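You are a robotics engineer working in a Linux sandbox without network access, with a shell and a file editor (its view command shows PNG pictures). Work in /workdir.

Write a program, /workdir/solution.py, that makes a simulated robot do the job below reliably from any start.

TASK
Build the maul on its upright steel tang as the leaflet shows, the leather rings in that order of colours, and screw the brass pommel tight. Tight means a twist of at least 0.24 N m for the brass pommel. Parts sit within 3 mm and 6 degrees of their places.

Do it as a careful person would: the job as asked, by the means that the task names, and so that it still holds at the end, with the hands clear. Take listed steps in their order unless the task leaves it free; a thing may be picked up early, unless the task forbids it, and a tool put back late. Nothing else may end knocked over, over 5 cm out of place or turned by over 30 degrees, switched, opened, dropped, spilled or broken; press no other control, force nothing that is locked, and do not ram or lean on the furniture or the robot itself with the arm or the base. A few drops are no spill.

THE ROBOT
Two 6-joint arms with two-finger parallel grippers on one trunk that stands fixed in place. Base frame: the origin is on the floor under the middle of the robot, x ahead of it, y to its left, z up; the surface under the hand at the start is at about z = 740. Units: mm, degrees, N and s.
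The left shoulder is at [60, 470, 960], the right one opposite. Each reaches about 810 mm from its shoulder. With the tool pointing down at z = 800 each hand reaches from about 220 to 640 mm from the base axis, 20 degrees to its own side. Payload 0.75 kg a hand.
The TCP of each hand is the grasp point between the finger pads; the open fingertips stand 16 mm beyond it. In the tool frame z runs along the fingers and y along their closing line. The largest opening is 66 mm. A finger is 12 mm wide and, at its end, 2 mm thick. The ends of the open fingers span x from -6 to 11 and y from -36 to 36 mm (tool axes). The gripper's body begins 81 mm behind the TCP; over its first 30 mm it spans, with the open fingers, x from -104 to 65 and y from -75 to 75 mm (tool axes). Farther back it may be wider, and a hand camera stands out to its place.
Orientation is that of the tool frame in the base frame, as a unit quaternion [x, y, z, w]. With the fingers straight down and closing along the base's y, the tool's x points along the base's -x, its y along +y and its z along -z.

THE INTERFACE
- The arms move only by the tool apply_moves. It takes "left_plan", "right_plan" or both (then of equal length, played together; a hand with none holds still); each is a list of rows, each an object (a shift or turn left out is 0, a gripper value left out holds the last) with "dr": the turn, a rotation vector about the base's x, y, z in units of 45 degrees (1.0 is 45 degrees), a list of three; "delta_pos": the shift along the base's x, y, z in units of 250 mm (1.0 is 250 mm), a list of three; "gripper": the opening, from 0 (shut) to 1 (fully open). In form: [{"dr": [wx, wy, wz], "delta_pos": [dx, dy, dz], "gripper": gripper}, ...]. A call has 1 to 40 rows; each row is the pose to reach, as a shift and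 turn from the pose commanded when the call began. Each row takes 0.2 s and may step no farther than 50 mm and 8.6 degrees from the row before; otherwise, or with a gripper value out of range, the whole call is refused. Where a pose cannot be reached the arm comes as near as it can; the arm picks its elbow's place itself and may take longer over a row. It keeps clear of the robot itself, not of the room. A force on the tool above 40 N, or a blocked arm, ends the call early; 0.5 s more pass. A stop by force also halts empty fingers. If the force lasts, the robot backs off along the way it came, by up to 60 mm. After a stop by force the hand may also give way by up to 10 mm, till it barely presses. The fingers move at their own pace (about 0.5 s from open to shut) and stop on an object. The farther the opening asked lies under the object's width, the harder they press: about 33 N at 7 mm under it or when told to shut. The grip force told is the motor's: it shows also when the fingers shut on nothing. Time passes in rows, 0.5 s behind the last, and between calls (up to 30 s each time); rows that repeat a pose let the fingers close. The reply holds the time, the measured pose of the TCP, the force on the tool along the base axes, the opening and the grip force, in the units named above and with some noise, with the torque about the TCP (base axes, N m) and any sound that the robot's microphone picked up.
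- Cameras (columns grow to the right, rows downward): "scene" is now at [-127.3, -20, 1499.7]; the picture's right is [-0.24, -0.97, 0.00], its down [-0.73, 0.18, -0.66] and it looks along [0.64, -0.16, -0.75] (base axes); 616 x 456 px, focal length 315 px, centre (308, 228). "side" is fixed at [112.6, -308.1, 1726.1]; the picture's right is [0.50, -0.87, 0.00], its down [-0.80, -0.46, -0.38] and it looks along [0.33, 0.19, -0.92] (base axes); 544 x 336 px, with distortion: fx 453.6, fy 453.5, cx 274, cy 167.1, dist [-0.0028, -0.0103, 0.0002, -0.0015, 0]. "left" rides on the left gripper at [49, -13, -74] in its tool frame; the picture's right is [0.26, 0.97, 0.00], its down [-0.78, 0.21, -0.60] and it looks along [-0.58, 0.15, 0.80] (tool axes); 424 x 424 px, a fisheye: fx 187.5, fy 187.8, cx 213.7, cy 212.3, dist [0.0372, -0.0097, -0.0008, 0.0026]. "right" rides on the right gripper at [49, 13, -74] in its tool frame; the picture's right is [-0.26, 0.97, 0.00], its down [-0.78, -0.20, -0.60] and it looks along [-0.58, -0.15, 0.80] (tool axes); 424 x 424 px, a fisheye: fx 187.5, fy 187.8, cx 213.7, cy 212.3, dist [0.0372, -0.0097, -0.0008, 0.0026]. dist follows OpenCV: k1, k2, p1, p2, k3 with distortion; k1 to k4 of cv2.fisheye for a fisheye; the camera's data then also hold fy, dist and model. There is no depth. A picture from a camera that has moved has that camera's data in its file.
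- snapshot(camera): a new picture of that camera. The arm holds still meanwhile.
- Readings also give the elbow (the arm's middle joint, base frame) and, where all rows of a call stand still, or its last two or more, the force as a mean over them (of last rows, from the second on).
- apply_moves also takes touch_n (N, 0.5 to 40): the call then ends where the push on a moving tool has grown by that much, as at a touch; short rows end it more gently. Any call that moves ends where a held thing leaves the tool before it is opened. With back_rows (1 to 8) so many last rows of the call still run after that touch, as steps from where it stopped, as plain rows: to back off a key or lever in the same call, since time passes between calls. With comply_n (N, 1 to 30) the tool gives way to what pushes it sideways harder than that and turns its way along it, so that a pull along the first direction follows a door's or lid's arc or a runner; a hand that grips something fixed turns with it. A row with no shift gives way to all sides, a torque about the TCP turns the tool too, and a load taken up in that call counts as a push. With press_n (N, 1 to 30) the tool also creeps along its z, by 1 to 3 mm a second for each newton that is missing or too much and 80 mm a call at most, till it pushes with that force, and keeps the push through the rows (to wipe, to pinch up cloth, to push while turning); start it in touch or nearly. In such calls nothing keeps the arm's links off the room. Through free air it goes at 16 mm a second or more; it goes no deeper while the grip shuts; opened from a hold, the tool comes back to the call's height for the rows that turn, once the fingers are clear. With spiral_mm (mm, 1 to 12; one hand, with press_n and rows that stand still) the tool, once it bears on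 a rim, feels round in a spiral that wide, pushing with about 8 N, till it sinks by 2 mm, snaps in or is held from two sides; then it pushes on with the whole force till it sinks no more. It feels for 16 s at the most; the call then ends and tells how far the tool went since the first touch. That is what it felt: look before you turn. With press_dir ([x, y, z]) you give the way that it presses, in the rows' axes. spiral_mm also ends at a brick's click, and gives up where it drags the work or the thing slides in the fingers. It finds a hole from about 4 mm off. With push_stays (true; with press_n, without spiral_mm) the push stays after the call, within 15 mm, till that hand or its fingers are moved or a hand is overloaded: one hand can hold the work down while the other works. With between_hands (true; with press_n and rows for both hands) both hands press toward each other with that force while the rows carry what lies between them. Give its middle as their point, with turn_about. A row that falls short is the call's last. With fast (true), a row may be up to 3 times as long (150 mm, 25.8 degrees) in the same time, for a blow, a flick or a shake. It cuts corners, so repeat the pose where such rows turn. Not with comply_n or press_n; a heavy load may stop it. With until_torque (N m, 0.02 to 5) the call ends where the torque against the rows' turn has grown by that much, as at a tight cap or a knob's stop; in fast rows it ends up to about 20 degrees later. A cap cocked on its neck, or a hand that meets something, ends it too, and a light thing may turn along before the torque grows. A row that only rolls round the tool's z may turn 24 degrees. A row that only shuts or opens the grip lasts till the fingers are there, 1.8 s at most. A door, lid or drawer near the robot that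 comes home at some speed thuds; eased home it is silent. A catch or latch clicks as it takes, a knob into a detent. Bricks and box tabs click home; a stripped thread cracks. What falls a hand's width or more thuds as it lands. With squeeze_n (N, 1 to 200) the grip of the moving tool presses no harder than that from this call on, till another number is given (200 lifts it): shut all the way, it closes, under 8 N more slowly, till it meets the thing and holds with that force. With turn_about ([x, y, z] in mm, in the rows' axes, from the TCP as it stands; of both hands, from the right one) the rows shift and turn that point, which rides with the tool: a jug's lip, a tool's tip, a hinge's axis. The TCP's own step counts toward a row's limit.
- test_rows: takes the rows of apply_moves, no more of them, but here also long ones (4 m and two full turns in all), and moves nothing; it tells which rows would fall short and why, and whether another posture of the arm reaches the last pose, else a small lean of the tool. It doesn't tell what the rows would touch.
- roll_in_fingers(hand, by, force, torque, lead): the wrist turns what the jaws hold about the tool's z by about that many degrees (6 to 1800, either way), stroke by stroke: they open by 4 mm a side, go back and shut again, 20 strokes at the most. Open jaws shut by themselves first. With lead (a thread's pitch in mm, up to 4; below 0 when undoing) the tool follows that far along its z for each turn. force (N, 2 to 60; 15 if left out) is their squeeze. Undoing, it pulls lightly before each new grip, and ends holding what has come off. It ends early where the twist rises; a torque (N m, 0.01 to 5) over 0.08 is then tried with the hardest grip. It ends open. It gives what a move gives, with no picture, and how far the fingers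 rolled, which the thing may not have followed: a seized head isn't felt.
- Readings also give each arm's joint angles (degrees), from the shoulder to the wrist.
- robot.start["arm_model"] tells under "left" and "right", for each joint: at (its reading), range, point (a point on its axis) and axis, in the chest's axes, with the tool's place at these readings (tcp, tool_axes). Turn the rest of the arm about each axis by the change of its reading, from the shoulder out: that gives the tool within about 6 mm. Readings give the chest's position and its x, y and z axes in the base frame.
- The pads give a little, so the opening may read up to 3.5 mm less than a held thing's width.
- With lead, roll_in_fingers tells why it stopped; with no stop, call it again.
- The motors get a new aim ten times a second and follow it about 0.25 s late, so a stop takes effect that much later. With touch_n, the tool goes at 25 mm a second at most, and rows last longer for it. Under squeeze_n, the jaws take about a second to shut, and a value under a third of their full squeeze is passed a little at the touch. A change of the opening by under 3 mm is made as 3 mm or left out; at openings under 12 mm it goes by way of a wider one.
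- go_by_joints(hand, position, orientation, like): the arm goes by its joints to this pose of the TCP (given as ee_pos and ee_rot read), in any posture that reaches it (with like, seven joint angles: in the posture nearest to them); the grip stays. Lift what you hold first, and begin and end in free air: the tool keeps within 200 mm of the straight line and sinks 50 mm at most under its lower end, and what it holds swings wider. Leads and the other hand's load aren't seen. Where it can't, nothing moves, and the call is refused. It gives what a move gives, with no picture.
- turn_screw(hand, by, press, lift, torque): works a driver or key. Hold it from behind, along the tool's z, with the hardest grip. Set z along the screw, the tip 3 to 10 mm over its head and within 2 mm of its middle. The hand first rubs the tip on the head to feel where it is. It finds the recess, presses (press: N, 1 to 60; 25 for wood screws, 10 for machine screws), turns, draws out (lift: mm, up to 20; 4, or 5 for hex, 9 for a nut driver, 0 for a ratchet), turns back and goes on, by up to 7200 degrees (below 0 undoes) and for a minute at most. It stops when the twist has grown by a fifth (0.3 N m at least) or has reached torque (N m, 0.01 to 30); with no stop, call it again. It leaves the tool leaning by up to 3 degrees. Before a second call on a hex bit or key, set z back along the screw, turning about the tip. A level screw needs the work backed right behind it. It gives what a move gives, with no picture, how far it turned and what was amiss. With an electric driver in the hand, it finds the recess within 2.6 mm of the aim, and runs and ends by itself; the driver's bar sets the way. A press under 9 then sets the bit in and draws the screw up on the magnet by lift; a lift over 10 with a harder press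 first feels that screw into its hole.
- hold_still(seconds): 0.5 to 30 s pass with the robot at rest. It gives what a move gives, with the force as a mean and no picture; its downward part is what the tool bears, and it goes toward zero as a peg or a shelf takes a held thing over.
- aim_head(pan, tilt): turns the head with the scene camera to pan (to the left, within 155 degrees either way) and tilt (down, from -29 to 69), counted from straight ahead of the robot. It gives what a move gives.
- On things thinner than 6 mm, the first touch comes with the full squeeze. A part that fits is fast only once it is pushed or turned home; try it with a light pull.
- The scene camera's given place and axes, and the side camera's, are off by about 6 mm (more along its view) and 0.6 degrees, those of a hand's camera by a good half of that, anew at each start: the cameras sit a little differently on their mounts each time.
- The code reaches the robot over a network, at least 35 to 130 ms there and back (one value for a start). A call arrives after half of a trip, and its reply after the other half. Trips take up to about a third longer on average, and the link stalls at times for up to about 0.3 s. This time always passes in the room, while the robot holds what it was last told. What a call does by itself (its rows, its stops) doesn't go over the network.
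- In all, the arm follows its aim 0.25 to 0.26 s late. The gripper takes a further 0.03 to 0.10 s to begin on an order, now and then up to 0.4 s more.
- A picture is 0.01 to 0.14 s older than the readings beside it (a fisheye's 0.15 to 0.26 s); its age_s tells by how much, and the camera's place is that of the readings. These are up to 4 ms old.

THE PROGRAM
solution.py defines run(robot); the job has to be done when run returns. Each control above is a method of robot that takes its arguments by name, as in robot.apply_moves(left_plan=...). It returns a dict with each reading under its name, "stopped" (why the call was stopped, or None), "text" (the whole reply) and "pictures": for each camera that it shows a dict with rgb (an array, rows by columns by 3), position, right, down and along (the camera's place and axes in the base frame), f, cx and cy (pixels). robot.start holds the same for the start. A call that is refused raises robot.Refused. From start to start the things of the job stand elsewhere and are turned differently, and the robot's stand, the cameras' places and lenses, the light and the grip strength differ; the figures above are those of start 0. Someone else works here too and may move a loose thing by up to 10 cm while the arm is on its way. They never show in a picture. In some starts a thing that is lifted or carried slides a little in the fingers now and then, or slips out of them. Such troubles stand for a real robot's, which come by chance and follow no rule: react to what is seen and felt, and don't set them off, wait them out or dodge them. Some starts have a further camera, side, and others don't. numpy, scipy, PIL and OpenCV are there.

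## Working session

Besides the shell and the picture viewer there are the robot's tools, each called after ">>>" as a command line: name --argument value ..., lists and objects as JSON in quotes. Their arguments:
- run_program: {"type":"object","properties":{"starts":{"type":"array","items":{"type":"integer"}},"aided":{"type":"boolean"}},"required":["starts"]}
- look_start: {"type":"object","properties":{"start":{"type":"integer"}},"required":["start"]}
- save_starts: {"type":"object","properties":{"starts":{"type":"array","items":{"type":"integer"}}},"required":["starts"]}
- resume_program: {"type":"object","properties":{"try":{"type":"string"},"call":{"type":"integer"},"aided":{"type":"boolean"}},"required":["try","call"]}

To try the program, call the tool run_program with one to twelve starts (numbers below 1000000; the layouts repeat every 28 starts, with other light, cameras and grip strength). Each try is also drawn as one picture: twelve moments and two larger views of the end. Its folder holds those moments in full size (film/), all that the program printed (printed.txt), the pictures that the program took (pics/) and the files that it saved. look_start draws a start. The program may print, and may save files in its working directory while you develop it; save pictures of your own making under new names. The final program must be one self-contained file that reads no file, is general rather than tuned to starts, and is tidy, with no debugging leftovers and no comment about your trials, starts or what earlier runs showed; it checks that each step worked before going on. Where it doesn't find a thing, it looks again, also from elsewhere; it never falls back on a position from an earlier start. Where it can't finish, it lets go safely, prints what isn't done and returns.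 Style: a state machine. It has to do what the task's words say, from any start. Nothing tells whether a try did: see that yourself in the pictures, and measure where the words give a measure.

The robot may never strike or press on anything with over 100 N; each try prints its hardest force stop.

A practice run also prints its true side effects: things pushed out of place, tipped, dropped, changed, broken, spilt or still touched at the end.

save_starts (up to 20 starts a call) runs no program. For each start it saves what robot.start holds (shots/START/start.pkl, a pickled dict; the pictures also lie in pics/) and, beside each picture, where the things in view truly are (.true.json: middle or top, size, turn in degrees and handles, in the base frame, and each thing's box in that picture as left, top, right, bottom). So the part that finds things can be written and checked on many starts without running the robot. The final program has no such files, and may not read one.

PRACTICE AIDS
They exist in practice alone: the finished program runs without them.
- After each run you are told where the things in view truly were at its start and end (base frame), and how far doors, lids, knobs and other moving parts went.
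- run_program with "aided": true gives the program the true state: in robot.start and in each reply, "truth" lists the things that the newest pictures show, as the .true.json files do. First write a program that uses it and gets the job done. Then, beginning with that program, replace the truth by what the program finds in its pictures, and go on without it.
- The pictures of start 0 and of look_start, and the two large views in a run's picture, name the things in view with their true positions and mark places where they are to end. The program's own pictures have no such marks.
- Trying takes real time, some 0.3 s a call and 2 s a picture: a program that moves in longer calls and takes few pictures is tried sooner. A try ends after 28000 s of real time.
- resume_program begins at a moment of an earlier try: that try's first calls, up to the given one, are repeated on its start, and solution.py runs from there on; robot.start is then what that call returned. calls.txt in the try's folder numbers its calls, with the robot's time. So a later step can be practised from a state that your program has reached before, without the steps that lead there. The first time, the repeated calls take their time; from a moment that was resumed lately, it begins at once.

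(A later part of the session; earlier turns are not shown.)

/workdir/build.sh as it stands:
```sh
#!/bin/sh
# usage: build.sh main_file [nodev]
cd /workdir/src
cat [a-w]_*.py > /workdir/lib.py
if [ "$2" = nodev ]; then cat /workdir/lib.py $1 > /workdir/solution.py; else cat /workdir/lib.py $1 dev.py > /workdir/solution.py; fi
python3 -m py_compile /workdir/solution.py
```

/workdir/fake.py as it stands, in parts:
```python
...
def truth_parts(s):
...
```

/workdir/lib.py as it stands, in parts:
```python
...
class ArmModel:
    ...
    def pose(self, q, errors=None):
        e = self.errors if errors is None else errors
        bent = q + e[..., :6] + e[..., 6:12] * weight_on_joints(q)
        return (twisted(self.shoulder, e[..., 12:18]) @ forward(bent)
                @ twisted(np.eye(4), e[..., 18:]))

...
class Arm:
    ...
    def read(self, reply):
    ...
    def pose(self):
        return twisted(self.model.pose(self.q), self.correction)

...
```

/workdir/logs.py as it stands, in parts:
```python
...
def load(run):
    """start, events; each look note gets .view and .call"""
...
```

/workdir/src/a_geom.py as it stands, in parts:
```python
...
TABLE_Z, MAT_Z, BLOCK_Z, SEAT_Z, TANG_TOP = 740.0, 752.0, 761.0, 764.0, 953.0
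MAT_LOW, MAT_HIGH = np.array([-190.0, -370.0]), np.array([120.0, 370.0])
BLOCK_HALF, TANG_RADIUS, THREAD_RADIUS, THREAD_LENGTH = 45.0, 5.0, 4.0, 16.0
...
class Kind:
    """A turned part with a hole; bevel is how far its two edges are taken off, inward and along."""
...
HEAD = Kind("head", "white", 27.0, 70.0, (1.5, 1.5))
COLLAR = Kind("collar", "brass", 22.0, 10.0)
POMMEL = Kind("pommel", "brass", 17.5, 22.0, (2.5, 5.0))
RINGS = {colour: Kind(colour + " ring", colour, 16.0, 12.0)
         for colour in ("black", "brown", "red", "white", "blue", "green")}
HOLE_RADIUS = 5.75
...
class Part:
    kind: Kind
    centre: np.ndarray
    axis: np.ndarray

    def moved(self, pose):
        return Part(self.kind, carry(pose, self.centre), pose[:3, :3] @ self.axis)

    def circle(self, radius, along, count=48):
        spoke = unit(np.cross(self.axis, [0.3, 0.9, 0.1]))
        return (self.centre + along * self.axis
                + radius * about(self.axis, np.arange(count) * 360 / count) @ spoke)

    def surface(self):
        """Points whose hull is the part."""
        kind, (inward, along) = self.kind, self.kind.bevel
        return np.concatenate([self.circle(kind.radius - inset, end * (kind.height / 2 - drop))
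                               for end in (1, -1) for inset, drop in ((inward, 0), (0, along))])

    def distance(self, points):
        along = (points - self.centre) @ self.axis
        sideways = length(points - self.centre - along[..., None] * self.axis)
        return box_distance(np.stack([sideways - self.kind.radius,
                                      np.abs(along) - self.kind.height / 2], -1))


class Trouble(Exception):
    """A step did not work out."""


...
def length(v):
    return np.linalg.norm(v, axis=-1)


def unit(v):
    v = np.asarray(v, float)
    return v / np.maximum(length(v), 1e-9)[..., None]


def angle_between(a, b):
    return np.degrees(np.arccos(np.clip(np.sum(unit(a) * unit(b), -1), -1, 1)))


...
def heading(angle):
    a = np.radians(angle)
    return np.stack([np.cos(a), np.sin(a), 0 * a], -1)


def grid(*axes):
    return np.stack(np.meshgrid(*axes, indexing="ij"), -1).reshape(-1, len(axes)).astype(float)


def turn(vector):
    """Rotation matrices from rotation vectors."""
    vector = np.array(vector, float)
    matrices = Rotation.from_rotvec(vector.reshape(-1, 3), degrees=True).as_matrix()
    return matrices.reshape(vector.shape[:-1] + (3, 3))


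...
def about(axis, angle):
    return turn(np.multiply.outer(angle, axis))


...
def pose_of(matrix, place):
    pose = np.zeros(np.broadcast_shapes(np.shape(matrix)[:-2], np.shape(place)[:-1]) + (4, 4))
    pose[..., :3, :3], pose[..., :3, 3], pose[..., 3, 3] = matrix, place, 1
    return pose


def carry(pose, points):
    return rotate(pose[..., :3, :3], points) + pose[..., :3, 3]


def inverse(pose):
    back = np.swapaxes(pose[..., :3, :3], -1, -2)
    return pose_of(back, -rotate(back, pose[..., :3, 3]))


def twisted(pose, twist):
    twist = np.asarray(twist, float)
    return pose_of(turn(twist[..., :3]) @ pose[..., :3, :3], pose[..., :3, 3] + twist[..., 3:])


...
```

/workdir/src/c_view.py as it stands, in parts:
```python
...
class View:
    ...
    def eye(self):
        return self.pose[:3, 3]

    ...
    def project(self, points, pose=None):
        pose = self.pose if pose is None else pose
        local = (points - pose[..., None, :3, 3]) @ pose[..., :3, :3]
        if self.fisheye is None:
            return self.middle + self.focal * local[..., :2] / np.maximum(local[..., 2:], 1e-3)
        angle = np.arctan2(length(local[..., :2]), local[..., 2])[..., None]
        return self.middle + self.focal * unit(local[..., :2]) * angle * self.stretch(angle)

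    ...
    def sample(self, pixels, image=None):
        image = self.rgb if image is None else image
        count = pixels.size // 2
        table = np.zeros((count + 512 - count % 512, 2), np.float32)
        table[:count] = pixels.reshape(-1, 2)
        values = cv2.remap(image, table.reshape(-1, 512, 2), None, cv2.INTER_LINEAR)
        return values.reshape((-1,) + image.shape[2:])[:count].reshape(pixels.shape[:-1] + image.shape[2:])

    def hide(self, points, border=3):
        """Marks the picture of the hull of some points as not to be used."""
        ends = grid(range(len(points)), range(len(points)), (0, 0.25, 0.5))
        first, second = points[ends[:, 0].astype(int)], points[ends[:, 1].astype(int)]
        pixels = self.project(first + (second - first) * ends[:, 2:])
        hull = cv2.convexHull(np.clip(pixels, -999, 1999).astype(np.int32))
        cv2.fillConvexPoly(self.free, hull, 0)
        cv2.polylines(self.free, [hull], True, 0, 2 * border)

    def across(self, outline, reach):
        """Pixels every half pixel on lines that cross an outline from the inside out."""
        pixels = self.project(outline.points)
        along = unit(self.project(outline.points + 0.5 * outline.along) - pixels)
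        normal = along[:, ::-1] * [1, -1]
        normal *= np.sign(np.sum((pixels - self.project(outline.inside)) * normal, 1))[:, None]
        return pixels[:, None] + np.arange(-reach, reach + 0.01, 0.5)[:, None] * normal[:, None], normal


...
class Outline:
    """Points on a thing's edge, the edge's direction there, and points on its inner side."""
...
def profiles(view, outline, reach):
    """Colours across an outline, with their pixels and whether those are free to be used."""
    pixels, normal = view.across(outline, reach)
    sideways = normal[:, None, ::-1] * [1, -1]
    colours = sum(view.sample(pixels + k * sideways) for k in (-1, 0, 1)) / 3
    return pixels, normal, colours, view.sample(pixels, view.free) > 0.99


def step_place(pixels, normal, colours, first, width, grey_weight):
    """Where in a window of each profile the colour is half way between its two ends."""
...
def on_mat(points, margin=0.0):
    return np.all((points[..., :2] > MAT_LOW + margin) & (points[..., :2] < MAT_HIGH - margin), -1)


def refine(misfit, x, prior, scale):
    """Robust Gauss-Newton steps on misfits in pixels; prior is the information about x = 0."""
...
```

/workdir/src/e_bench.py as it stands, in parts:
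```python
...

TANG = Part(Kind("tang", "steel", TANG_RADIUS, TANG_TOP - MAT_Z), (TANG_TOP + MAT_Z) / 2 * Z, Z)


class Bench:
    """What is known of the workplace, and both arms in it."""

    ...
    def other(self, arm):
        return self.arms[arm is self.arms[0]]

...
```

```bash
cd /workdir; cat > src/d_parts.py <<'E'
# ---------------------------------------------------------------- seeing the parts

# Shades as logarithms relative to the mat's colour: least and most light, redness, blueness, spread.
SHADES = {
    "mat": [(-0.9, 0.3, 0.0, 0.0, 0.06)],
    "table": [(-1.2, -0.45, 0.66, -0.08, 0.06), (-0.6, 0.1, 0.56, 0.04, 0.05)],
    "wood": [(-0.2, 0.45, 0.66, -0.29, 0.07)],
    "black": [(-3.5, -0.7, 0.38, 0.09, 0.11)],
    "brown": [(-1.3, -0.3, 0.86, -0.16, 0.1), (-2.7, -1.3, 1.1, -0.33, 0.15), (-0.4, 0.3, 0.7, 0.03, 0.07)],
    "red": [(-1.6, -0.3, 1.55, 0.15, 0.2), (-2.9, -1.6, 2.2, 0.05, 0.3)],
    "white": [(-0.1, 1.3, 0.42, 0.07, 0.08)],
    "brass": [(-0.3, 0.9, 0.62, -0.72, 0.18), (-1.3, -0.1, 0.45, -1.3, 0.25)],
    "blue": [(-1.8, -0.2, 0.07, 0.62, 0.15)],
    "green": [(-0.9, -0.1, -0.11, -0.15, 0.06)],
}
PART_COLOURS = list(RINGS) + ["brass"]
CELL = 3.0
PLAN_X, PLAN_Y = np.arange(-290, 200, CELL), np.arange(-520, 520, CELL)
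SURE = 0.36


def tones(rgb, reference):
    """Light, redness and blueness of colours, relative to another in the same picture."""
    logs = np.log((rgb + 3) / (reference + 3))
    return np.stack([logs[..., 1], logs[..., 0] - logs[..., 1], logs[..., 2] - logs[..., 1]], -1)


def likeness(tone, colour):
    light, misfits = tone[..., 0], []
    grain = (0.02 * np.exp(-light)) ** 2
    for darkest, lightest, redness, blueness, spread in SHADES[colour]:
        misfits.append(((tone[..., 1] - redness) ** 2 + (tone[..., 2] - blueness) ** 2) / (spread ** 2 + grain)
                       + (light - np.clip(light, darkest, lightest)) ** 2 / 0.015)
    return 1 / (1 + (np.min(misfits, 0) / 4) ** 2)


def disc_mean(plan, inner, outer):
    span = CELL * np.arange(-int(outer / CELL), int(outer / CELL) + 1)
    radius = np.hypot(span[:, None], span)
    kernel = ((radius >= inner) & (radius <= outer)).astype(np.float32)
    return cv2.filter2D(plan, -1, kernel / kernel.sum(), borderType=cv2.BORDER_CONSTANT)


def plan_of(views, colours, levels, known):
    """Maps of how much of each colour the pictures show on some levels, leaving out known things.

    The maps are weighted by how well each place shows; the last map is that weight.
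    """
    plans = np.zeros((len(colours) + 1, len(PLAN_X), len(PLAN_Y)), np.float32)
    for view in views:
        tone = tones(cv2.GaussianBlur(view.rgb, (0, 0), 0.7), view.mat_colour)
        likes = {colour: likeness(tone, colour) for colour in SHADES}
        total = sum(likes.values()) + 0.02
        free = view.free.copy()
        for thing in known:
            view.hide(thing.surface(12), 2, free)
        for z in levels:
            spots = grid(PLAN_X, PLAN_Y, [z])
            pixels, distance = view.project(spots), length(spots - view.eye)
            weight = view.sample(pixels, free) * (view.focal[0] * max(view.eye[2] - z, 0) / distance ** 2) ** 2
            shares = [view.sample(pixels, (likes[colour] / total).astype(np.float32)) for colour in colours]
            plans += (np.array(shares + [np.ones(len(spots))]) * weight).reshape(plans.shape)
    return plans


def peaks(score, least):
    """The local maxima of a map as (value, spot)."""
    tops = (score > least) & (score == cv2.dilate(score, np.ones((9, 9))))
    return [(score[i, j], np.array([PLAN_X[i], PLAN_Y[j], 0])) for i, j in np.argwhere(tops)]


def spot_head(views, known):
    white, weight = plan_of(views, ["white"], MAT_Z + np.array([5, 20, 35, 50]), known)
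    score = disc_mean(white, 0, 25) / (disc_mean(weight, 0, 25) + 0.03)
    score[(PLAN_X > MAT_HIGH[0] + 15) | (PLAN_X < MAT_LOW[0] - 35)] = 0
    return [(value, spot, HEAD) for value, spot in peaks(score, 0.3)]


def spot_small_parts(views, known):
    *plans, weight = plan_of(views, PART_COLOURS, [MAT_Z + 7], known)
    inner, outer = disc_mean(weight, 0, 14) + 0.003, disc_mean(weight, 26, 34) + 0.003
    found = []
    for colour, plan in zip(PART_COLOURS, plans):
        score = disc_mean(plan, 0, 14) / inner - 1.2 * disc_mean(plan, 26, 34) / outer
        for kind in [RINGS[colour]] if colour in RINGS else [COLLAR, POMMEL]:
            found += [(value, spot, kind) for value, spot in peaks(score, 0.08)]
    return found


def leaning(kind, rim, outward, tilt):
    """A part that rests on the table and leans on the mat's rim."""
    sine, cosine = np.sin(np.radians(tilt)), np.cos(np.radians(tilt))
    z = TABLE_Z + kind.height / 2 * cosine + kind.radius * sine
    beyond = (kind.height / 2 - (z - MAT_Z) * cosine) / sine
    return Part(kind, rim + beyond * outward + z * Z, cosine * Z + sine * outward)


def rests(kind, spot):
    """The ways a part may rest near a spot, each with the covariance of its twist."""
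    spot = spot * [1, 1, 0]
    level = MAT_Z if on_mat(spot, -4) else TABLE_Z
    slack = np.diag(np.square([0.1, 0.1, 0.1, 6, 6, 0.1]))
    ways = [(Part(kind, spot + (level + kind.height / 2) * Z, Z), slack)]
    for outward in (X, Y, -X, -Y):
        beyond = spot @ outward - max(MAT_LOW @ outward[:2], MAT_HIGH @ outward[:2])
        if -8 < beyond < kind.radius + 10 and kind is not HEAD:
            part, steeper = (leaning(kind, spot - beyond * outward, outward, tilt) for tilt in (35, 45))
            along = np.cross(Z, outward)
            freedoms = np.array([np.r_[10 * along, steeper.centre - part.centre], np.r_[0, 0, 0, 6 * along]])
            ways.append((part, freedoms.T @ freedoms + np.diag(np.square([1.5, 1.5, 1.5, 1, 1, 0.6]))))
    for yaw in range(0, 360 if kind is POMMEL else 180, 45):
        ways.append((Part(kind, spot + (level + kind.radius) * Z, heading(yaw)),
                     slack + np.diag([0, 0, 25.0 ** 2, 0, 0, 0])))
    return ways


def silhouette(view, part):
    surface = part.surface()
    pixels = view.project(surface)
    hull = cv2.convexHull(pixels.astype(np.float32), returnPoints=False)[:, 0]
    hull = np.r_[hull, hull[0]]
    along = np.r_[0, np.cumsum(length(np.diff(pixels[hull], axis=0)))]
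    at = np.linspace(0, along[-1], int(np.clip(along[-1] / 3, 12, 70)), endpoint=False)

    def points(where):
        return np.stack([np.interp(where % along[-1], along, c) for c in surface[hull].T], 1)

    return Outline(points(at), unit(points(at + 1) - points(at - 1)), np.tile(part.centre, (len(at), 1)))


def silhouette_edges(view, part, reach):
    """The silhouette's points, the edges that match them, their normals, and which are found and free."""
    outline = silhouette(view, part)
    pixels, normal, colours, free = profiles(view, outline, reach + 2.5)
    tone = tones(colours, view.mat_colour)
    like, mat = likeness(tone, part.kind.colour), likeness(tone, "mat")
    change = length((tone[:, 8:-2] - tone[:, 2:-8]) * [0.5, 1, 1])
    inside = np.maximum(like, 0.3 * (1 - mat))
    strength = (change / (change + 0.25) * np.maximum(inside[:, :-10], inside[:, 1:-9])
                * (1 - 0.7 * like[:, 10:] + 0.5 * mat[:, 10:]) * (free[:, :-10] & free[:, 10:]))
    edges = step_place(pixels, normal, colours, strength.argmax(1), 11, 0.5)
    return outline.points, edges, normal, strength.max(1) > 0.06, free[:, free.shape[1] // 2]


def hole_edges(view, part, reach):
    """The same for the rim of the hole, where the picture shows that large enough."""
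    facing = unit(view.eye - part.centre) @ part.axis
    size = HOLE_RADIUS * abs(facing) * view.scale(part.centre)
    along = np.sign(facing) * part.kind.height / 2
    rim = part.circle(HOLE_RADIUS, along, 12)
    middle = np.tile(part.centre + along * part.axis, (len(rim), 1))
    outline = Outline(rim, unit(np.cross(part.axis, rim - middle)), middle)
    pixels, normal, colours, free = profiles(view, outline, min(reach, round(size)) + 2.5)
    light = np.log(colours.max(-1) + 8)
    strength = light[:, 8:-2] - light[:, 2:-8]
    usable = free.all(1) & (size > 2.2) & (facing < 0 or part.kind is not POMMEL)
    edges = step_place(pixels, normal, colours, strength.argmax(1), 11, 1.0)
    return rim, edges, normal, usable & (strength.max(1) > 0.15), usable


def colour_shown(view, part):
    """How much the side of a part that faces the camera looks like its colour."""
    kind, toward = part.kind, unit(view.eye - part.centre)
    wall = part.circle(kind.radius, 0, 24)
    face = part.circle(0.68 * kind.radius, np.sign(toward @ part.axis) * kind.height / 2, 16)
    pixels = view.project(np.vstack([face, wall[unit(wall - part.centre) @ toward > 0.45]]))
    tone = tones(view.sample(pixels)[view.sample(pixels, view.free) > 0.99], view.mat_colour)
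    likes = {colour: likeness(tone, colour).sum() / max(len(tone), 1) for colour in PART_COLOURS + ["mat"]}
    return likes[kind.colour] / max(*likes.values(), 0.3)


def fit_part(views, part, spread, reaches):
    """Fits a part's edges to pictures, searching within each reach in turn.

    spread is the covariance of the part's twist. The result tells how far the pictures bear it out.
    """
    home, twist = pose_of(np.eye(3), part.centre), np.zeros(6)
    for reach in reaches:
        motion = twisted(home, twist) @ inverse(home)
        matches = []
        for view in views:
            span = max(2, round(reach * view.scale(part.centre)))
            points, edges, normal, found, free = map(np.concatenate, zip(
                *(find(view, part.moved(motion), span) for find in (silhouette_edges, hole_edges))))
            matches.append((view, carry(inverse(motion), points[found]) - part.centre, edges[found],
                            normal[found], np.full(found.sum(), span / 4), max(free.sum(), 0.4 * len(free))))

        def misfits(x):
            return [np.sum((view.project(carry(twisted(home, x)[:, None], points)) - edges) * normal, -1)
                    for view, points, edges, normal, *_ in matches]

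        twist, _, _ = refine(lambda x: np.concatenate(misfits(x), -1), twist, np.linalg.inv(spread),
                             np.concatenate([match[4] for match in matches]))
    fitted = part.moved(twisted(home, twist) @ inverse(home))
    supports = [np.sum(1 / (1 + (errors / (0.6 + 0.4 * view.scale(part.centre))) ** 4)) / usable
                * colour_shown(view, fitted)
                for errors, (view, *_, usable) in zip(misfits(twist[None]), matches)]
    fitted.support = np.mean(sorted(supports)[-2:])
    return fitted


def best_views(views, point, blockers):
    """Up to three pictures that show a point largest, with nothing in the way."""
    def worth(view):
        sight = point + np.outer(np.linspace(0, 1, 80), view.eye - point)
        around = view.project(point + 10 * heading(np.arange(0, 360, 45)))
        shown = view.sample(around, view.free).mean() > 0.7 and view.eye[2] > point[2] + 15
        return view.scale(point) * (shown and all(thing.distance(sight).min() > 6 for thing in blockers))

    worths = np.array([worth(view) for view in views])
    return [views[k] for k in np.argsort(-worths)[:3] if worths[k] > 0.55 * worths.max()]


def recognise(views, kind, spot):
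    """The best fit of a part near a spot; the usual ways to rest come first."""
    best = None
    for part, spread in rests(kind, spot):
        unusual = part.axis[2] < 0.5
        if unusual and best.support > 0.62:
            break
        fitted = fit_part(views, part, spread, (16, 12, 7, 4, 2) if kind is HEAD else (7, 4, 2, 1.5))
        fitted.support -= 0.08 * unusual
        if best is None or fitted.support > best.support:
            best = fitted
    return best


def review(views, parts, fixed):
    """The list of loose parts, brought up to date by new pictures."""
    def showing(point, others):
        return best_views(views, point, fixed + [p for p in others if p.kind is HEAD])

    kept = []
    for part in parts:
        shown = showing(part.centre, [other for other in parts if other is not part])
        if shown and shown[0].scale(part.centre) > 0.25:
            part = recognise(shown, part.kind, part.centre)
        if part.support > SURE:
            kept.append(part)
    for spot_some in (spot_head, spot_small_parts):
        fits = []
        for _, spot, kind in sorted(spot_some(views, fixed + kept), key=lambda found: -found[0])[:45]:
            spot = spot + (MAT_Z + kind.height / 2) * Z
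            shown = showing(spot, kept)
            if shown and all(thing.distance(spot) > 8 for thing in fixed + kept):
                fits.append(recognise(shown, kind, spot))
        for part in sorted(fits, key=lambda fit: -fit.support):
            if part.support > SURE and all(other.distance(part.centre) > 4 for other in kept):
                kept.append(part)
    return kept


# ---------------------------------------------------------------- reading the leaflet

CARD_HALF, CARD_UP = 210.0, unit([134, 0, 265])
CARD_COLUMNS, CARD_PITCH, FIRST_DRAWING = 5, np.array([79.5, -87.0]), np.array([-159.0, 233.0])
RING_STEPS = range(3, 11)
# Printed colours: redness and blueness for their darkness, and an eighth of that darkness.
INKS = {"black": (0.04, -0.03, 0.17), "brown": (0.2, -0.11, 0.18), "red": (0.47, -0.02, 0.22),
        "white": (0.06, -0.2, 0.07), "blue": (-0.3, 0.4, 0.17), "green": (-0.35, -0.15, 0.15)}


def on_card(card, spots):
    """Points on the leaflet's face, given rightward and upward from the middle of its foot."""
    return carry(card[..., None, :, :], spots[:, :1] * -Y + spots[:, 1:] * CARD_UP)


def find_card(view):
    """The pose of the leaflet's foot, by its light rim against the table."""
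    rim = np.vstack([grid(np.linspace(10 - CARD_HALF, CARD_HALF - 10, 16), [0]),
                     grid([-CARD_HALF, CARD_HALF], np.linspace(15, 110, 6))])
    inward = np.where(rim[:, 1:] > 0, -np.sign(rim) * [1, 0], [0, 1])
    light = np.log(cv2.GaussianBlur(view.rgb.min(-1), (0, 0), 1) + 20)
    best = np.array([200.0, 0, 0])
    for step, count in ((10, 12), (3, 4), (1, 3)):
        places = best + step * grid(*[range(-count, count + 1)] * 3) * [1, 1.3, 0.25]
        cards = pose_of(about(Z, places[:, 2]), places * [1, 1, 0] + TABLE_Z * Z)
        inner, outer = (view.sample(view.project(on_card(cards, rim + side * (2 + step / 2) * inward)), light)
                        for side in (1, -1))
        contrast = (inner - outer).mean(1)
        best = places[contrast.argmax()]
    if contrast.max() < 0.2:
        raise Trouble("the leaflet does not show")
    return cards[contrast.argmax()]


def read_ring(views, card, step):
    """The kind of ring that is drawn in a step of the leaflet."""
    middle = FIRST_DRAWING + CARD_PITCH * [step % CARD_COLUMNS, step // CARD_COLUMNS]
    points = on_card(card, middle + grid(range(-32, 33), range(-14, 15)))
    readings = []
    for view in views:
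        pixels = view.project(points)
        if view.sample(pixels, view.free).mean() > 0.97 and TANG.distance(
                np.linspace(view.eye, points.mean(0), 100)).min() > 12:
            patch = view.sample(pixels).reshape(65, 29, 3)
            inks = cv2.blur(patch, (9, 17))[20:-20, 4:-4].reshape(-1, 3)
            light, redness, blueness = tones(inks[inks.sum(1).argmin()], np.percentile(patch, 75, (0, 1)))
            if light < -0.2:
                readings.append((-view.scale(points[0]), redness / -light, blueness / -light, -light / 8))
    if readings:
        misfits = length(np.array(list(INKS.values())) - np.median(sorted(readings)[:3], 0)[1:])
        if misfits.min() < 0.75 * np.sort(misfits)[1]:
            return RINGS[list(INKS)[misfits.argmin()]]
    raise Trouble("step %d of the leaflet is not clear" % (step + 1))


E
python3 - <<'E'
import re
p='/workdir/src/a_geom.py'; s=open(p).read()
s=s.replace('''    axis: np.ndarray

    def moved(self, pose):
        return Part(self.kind, carry(pose, self.centre), pose[:3, :3] @ self.axis)
''','''    axis: np.ndarray
    support: float = 1.0

    def moved(self, pose):
        return Part(self.kind, carry(pose, self.centre), pose[:3, :3] @ self.axis, self.support)
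''')
s=s.replace("def circle(self, radius, along, count=48):","def circle(self, radius, along, count):")
s=s.replace('''    def surface(self):''','''    def surface(self, count=48):''')
s=s.replace("end * (kind.height / 2 - drop))","end * (kind.height / 2 - drop), count)")
s=s.replace('''class Trouble(Exception):''','''TANG = Part(Kind("tang", "steel", TANG_RADIUS, TANG_TOP - MAT_Z), (TANG_TOP + MAT_Z) / 2 * Z, Z)
BLOCK = Part(Kind("block", "wood", BLOCK_HALF, SEAT_Z - MAT_Z), (SEAT_Z + MAT_Z) / 2 * Z, Z)


class Trouble(Exception):''')
open(p,'w').write(s)
p='/workdir/src/e_bench.py'; s=open(p).read()
s=re.sub(r'TANG = Part.*\n\n\n','\n',s); open(p,'w').write(s)
p='/workdir/src/c_view.py'; s=open(p).read()
old=s[s.index("    def hide(self"):s.index("    def across(")]
new='''    def scale(self, point):
        """Pixels to a millimetre at a point."""
        return self.focal[0] / length(point - self.eye)

    def hide(self, points, border=3, mask=None):
        """Marks the picture of the hull of some points as not to be used."""
        mask = self.free if mask is None else mask
        ends = grid(range(len(points)), range(len(points)), (0, 0.25, 0.5))
        first, second = points[ends[:, 0].astype(int)], points[ends[:, 1].astype(int)]
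        points = first + (second - first) * ends[:, 2:]
        points = points[angle_between(points - self.eye, self.pose[:3, 2]) < 80]
        if len(points):
            hull = cv2.convexHull(np.clip(self.project(points), -999, 1999).astype(np.int32))
            cv2.fillConvexPoly(mask, hull, 0)
            cv2.polylines(mask, [hull], True, 0, 2 * border)

'''
s=s.replace(old,new); open(p,'w').write(s)
E
sh build.sh x2.py; cat > /tmp/k.py <<'E'
import sys; sys.path.insert(0,'/workdir')
from logs import *
import time,fake
def compare(found,parts):
    o=[]; used=set()
    for p in parts:
        m=[f for f in found if length(f.centre-p.centre)<15]
        if not m: o.append('MISS '+p.kind.name+str(p.centre)+'%.0f'%angle_between(p.axis,Z)); continue
        f=m[0]; used.add(f); a=angle_between(f.axis,p.axis); a=min(a,180-a)
        o.append('%s%s %.1f/%.0f/%.2f'%(p.kind.name[:3],'' if f.kind is p.kind else '!='+f.kind.name,length(f.centre-p.centre),a,f.support))
    o+=['EXTRA %s %s %.0f %.2f'%(f.kind.name,f.centre,angle_between(f.axis,Z),f.support) for f in found if f not in used]
    return o
if __name__=='__main__':
  for run in ('008_start7','008_start0','011_start2'):
    st,ev=load(run); tang,parts=fake.truth_parts(int(run.split('start')[1]))
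    sc=[view(k) for t,n,k in ev if t=='scene']; hs=[view(k) for t,n,k in ev if t=='look'][:12]
    card=find_card(sc[0]); print([read_ring(sc+hs,card,n).colour for n in RING_STEPS])
    for views in (sc,sc+hs):
        t=time.time(); found=review(views,[],[TANG,BLOCK]); print('%.1fs'%(time.time()-t),*compare(found,parts),sep=', ')
E
python3 /tmp/k.py
```

```text
['black', 'brown', 'brown', 'white', 'red', 'white', 'brown', 'black']
1.2s, hea 0.7/0/0.98, col!=pommel 8.6/0/0.77, bla 0.8/0/0.92, bro 0.9/0/0.97, bro 0.8/0/0.92, whi 1.3/0/0.85, red 1.5/0/0.95, whi 3.0/0/0.99, MISS brown ring[-196.  130.  755.]40, bla 0.7/0/0.98, pom 10.1/90/0.59, blu 1.3/0/0.99, gre 0.9/0/0.68, EXTRA head [149.6  61.8 767. ] 90 0.57, EXTRA head [ 145.  -126.2  767. ] 90 0.48, EXTRA head [136.2 172.4 775. ] 0 0.42, EXTRA head [149.2 -35.1 767. ] 90 0.39, EXTRA white ring [-274.1  307.2  756. ] 90 0.71, EXTRA black ring [-267.5   67.7  756. ] 90 0.67, EXTRA white ring [-272.9 -289.8  756. ] 90 0.66, EXTRA black ring [-265.2  288.   746. ] 0 0.64, EXTRA brown ring [-258.9   38.7  756. ] 90 0.60, EXTRA black ring [-266.9  127.2  756. ] 90 0.59, EXTRA black ring [-267.5 -120.8  756. ] 90 0.58, EXTRA black ring [-266.7  165.7  756. ] 90 0.55, EXTRA black ring [-271.9 -447.7  756. ] 90 0.55, EXTRA white ring [-297.   262.3  756. ] 90 0.52, EXTRA black ring [-271.3 -494.1  756. ] 90 0.49, EXTRA white ring [172.1 119.2 756. ] 90 0.49, EXTRA black ring [-272.9 -316.1  756. ] 90 0.48, EXTRA black ring [-267.7  -49.9  756. ] 90 0.47, EXTRA white ring [-267.7  455.2  756. ] 90 0.43, EXTRA black ring [-270.1 -377.6  754.3] 36 0.43, EXTRA white ring [175.1  10.2 746. ] 0 0.43, EXTRA black ring [-276.4  330.4  746. ] 0 0.41, EXTRA white ring [125.8 244.9 754.8] 40 0.38, EXTRA black ring [-273.   500.3  746.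 ] 0 0.38, EXTRA white ring [-270.7  354.3  756. ] 90 0.37
4.3s, hea 0.8/0/0.93, col 0.2/0/0.75, bla 0.8/0/0.98, bro 0.9/0/0.91, bro 0.7/0/0.88, whi 1.0/0/0.98, red 0.3/0/0.99, whi 0.7/0/0.83, bro 1.0/2/0.88, bla 1.5/0/0.96, pom 2.0/0/0.81, blu 0.6/0/0.94, gre 0.8/0/0.79, EXTRA head [157.5  71.5 775. ] 0 0.45, EXTRA head [161.3 238.9 775. ] 0 0.42, EXTRA head [ 154.5 -128.6  775. ] 0 0.37, EXTRA head [161.5 177.4 775. ] 0 0.36, EXTRA white ring [130.4  21.1 753.7] 28 0.54, EXTRA brown ring [ 129.  -169.6  753.9] 31 0.48, EXTRA collar [181.7 -80.5 745. ] 0 0.46
['black', 'brown', 'brown', 'white', 'red', 'white', 'brown', 'black']
1.1s, hea 0.5/0/1.00, col 0.9/0/0.67, bla 0.4/0/0.88, bro 0.2/0/1.00, bro 0.3/0/1.00, whi 0.7/0/0.87, red 0.7/0/0.98, whi 2.7/0/0.81, bro 0.5/0/1.00, bla 0.7/0/0.98, pom 0.8/0/0.63, blu 0.8/0/0.97, gre 0.4/0/0.86, EXTRA white ring [192.2  56.3 746. ] 0 0.42, EXTRA white ring [195.3 116.2 746. ] 0 0.40, EXTRA white ring [180.7 -75.7 756. ] 90 0.40, EXTRA white ring [ 181.4 -189.2  756. ] 90 0.40, EXTRA white ring [ 179.4 -270.3  756. ] 90 0.39, EXTRA brown ring [ 138.4 -221.9  756. ] 90 0.38, EXTRA black ring [-264.2 -416.4  756. ] 90 0.37, EXTRA black ring [-263.3 -277.4  746. ] 0 0.37, EXTRA collar [ 206.8 -226.6  762. ] 90 0.37
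3.6s, hea 1.1/0/0.98, col 1.0/0/0.91, bla 0.9/0/0.83, bro 0.1/0/0.90, bro 1.1/0/0.87, whi 0.4/0/0.86, red 1.2/0/0.96, whi 1.1/0/0.84, bro 0.8/0/0.77, bla 0.3/0/0.93, pom 1.5/0/0.72, blu 0.6/0/0.93, gre 2.0/0/0.82, EXTRA white ring [ 189.4 -273.9  746. ] 0 0.42, EXTRA white ring [194.2  56.6 746. ] 0 0.37, EXTRA white ring [ 189.3 -238.8  746. ] 0 0.37
['black', 'brown', 'brown', 'white', 'red', 'white', 'brown', 'black']
1.1s, hea 0.5/0/1.00, col 2.2/0/0.85, bla 0.5/0/0.96, bro 1.1/0/0.94, bro 0.7/0/0.84, whi 2.8/0/0.81, red 2.4/0/0.95, whi 3.0/0/0.81, bro 1.9/0/0.76, bla 1.0/0/0.87, MISS pommel[  99. -167.  763.]0, gre 1.3/0/0.83, EXTRA head [ 129.5 -181.1  775. ] 0 0.38, EXTRA blue ring [ -25.9 -128.6  758. ] 0 0.87, EXTRA white ring [-275.6 -372.   756.5] 53 0.76, EXTRA white ring [-271.7  317.1  756. ] 90 0.72, EXTRA black ring [-269.7 -428.6  756. ] 90 0.66, EXTRA brown ring [-266.5 -397.7  756. ] 90 0.64, EXTRA black ring [-284.7 -129.8  746. ] 0 0.61, EXTRA white ring [208.6  64.  756. ] 90 0.60, EXTRA black ring [-265.2 -478.   746. ] 0 0.57, EXTRA white ring [-278.1  279.   756. ] 90 0.57, EXTRA black ring [-284.7  -80.8  756. ] 90 0.56, EXTRA white ring [-282.  -248.3  756. ] 90 0.54, EXTRA brown ring [-253.4 -455.2  756. ] 90 0.53, EXTRA black ring [-269.3 -285.7  756. ] 90 0.52, EXTRA black ring [-268.8  501.2  746. ] 0 0.50, EXTRA collar [ 207.3 -157.5  745. ] 0 0.48, EXTRA black ring [-268.4  353.9  756. ] 90 0.47, EXTRA black ring [-270.1 -347.9  756. ] 90 0.43, EXTRA black ring [-280.7  149.5  756. ] 90 0.42, EXTRA brown ring [-257.6  -95.3  756. ] 90 0.42, EXTRA brown ring [-251.6 -156.7  756. ] 90 0.42, EXTRA white ring [-264.   469.7  746. ] 0 0.41, EXTRA white ring [-274.9  234.1  756. ] 90 0.41
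4.0s, hea 0.7/0/0.99, col 1.3/0/0.86, bla 0.8/0/0.97, bro 0.2/0/0.93, bro 0.3/0/0.88, whi 0.5/0/0.94, red 1.2/0/0.91, whi 1.1/0/0.89, bro 0.3/0/0.90, bla 0.1/0/0.98, pom 1.3/0/0.67, gre 1.0/0/0.90, EXTRA blue ring [ -24.9 -130.4  758. ] 0 0.97, EXTRA white ring [-241.2   80.2  756. ] 90 0.47, EXTRA brown ring [ 129.1 -230.4  754.1] 32 0.46, EXTRA white ring [ 167.6 -206.2  746. ] 0 0.46, EXTRA brown ring [ 131.1 -140.8  753.5] 28 0.42, EXTRA black ring [-287.   199.3  756. ] 90 0.37
```

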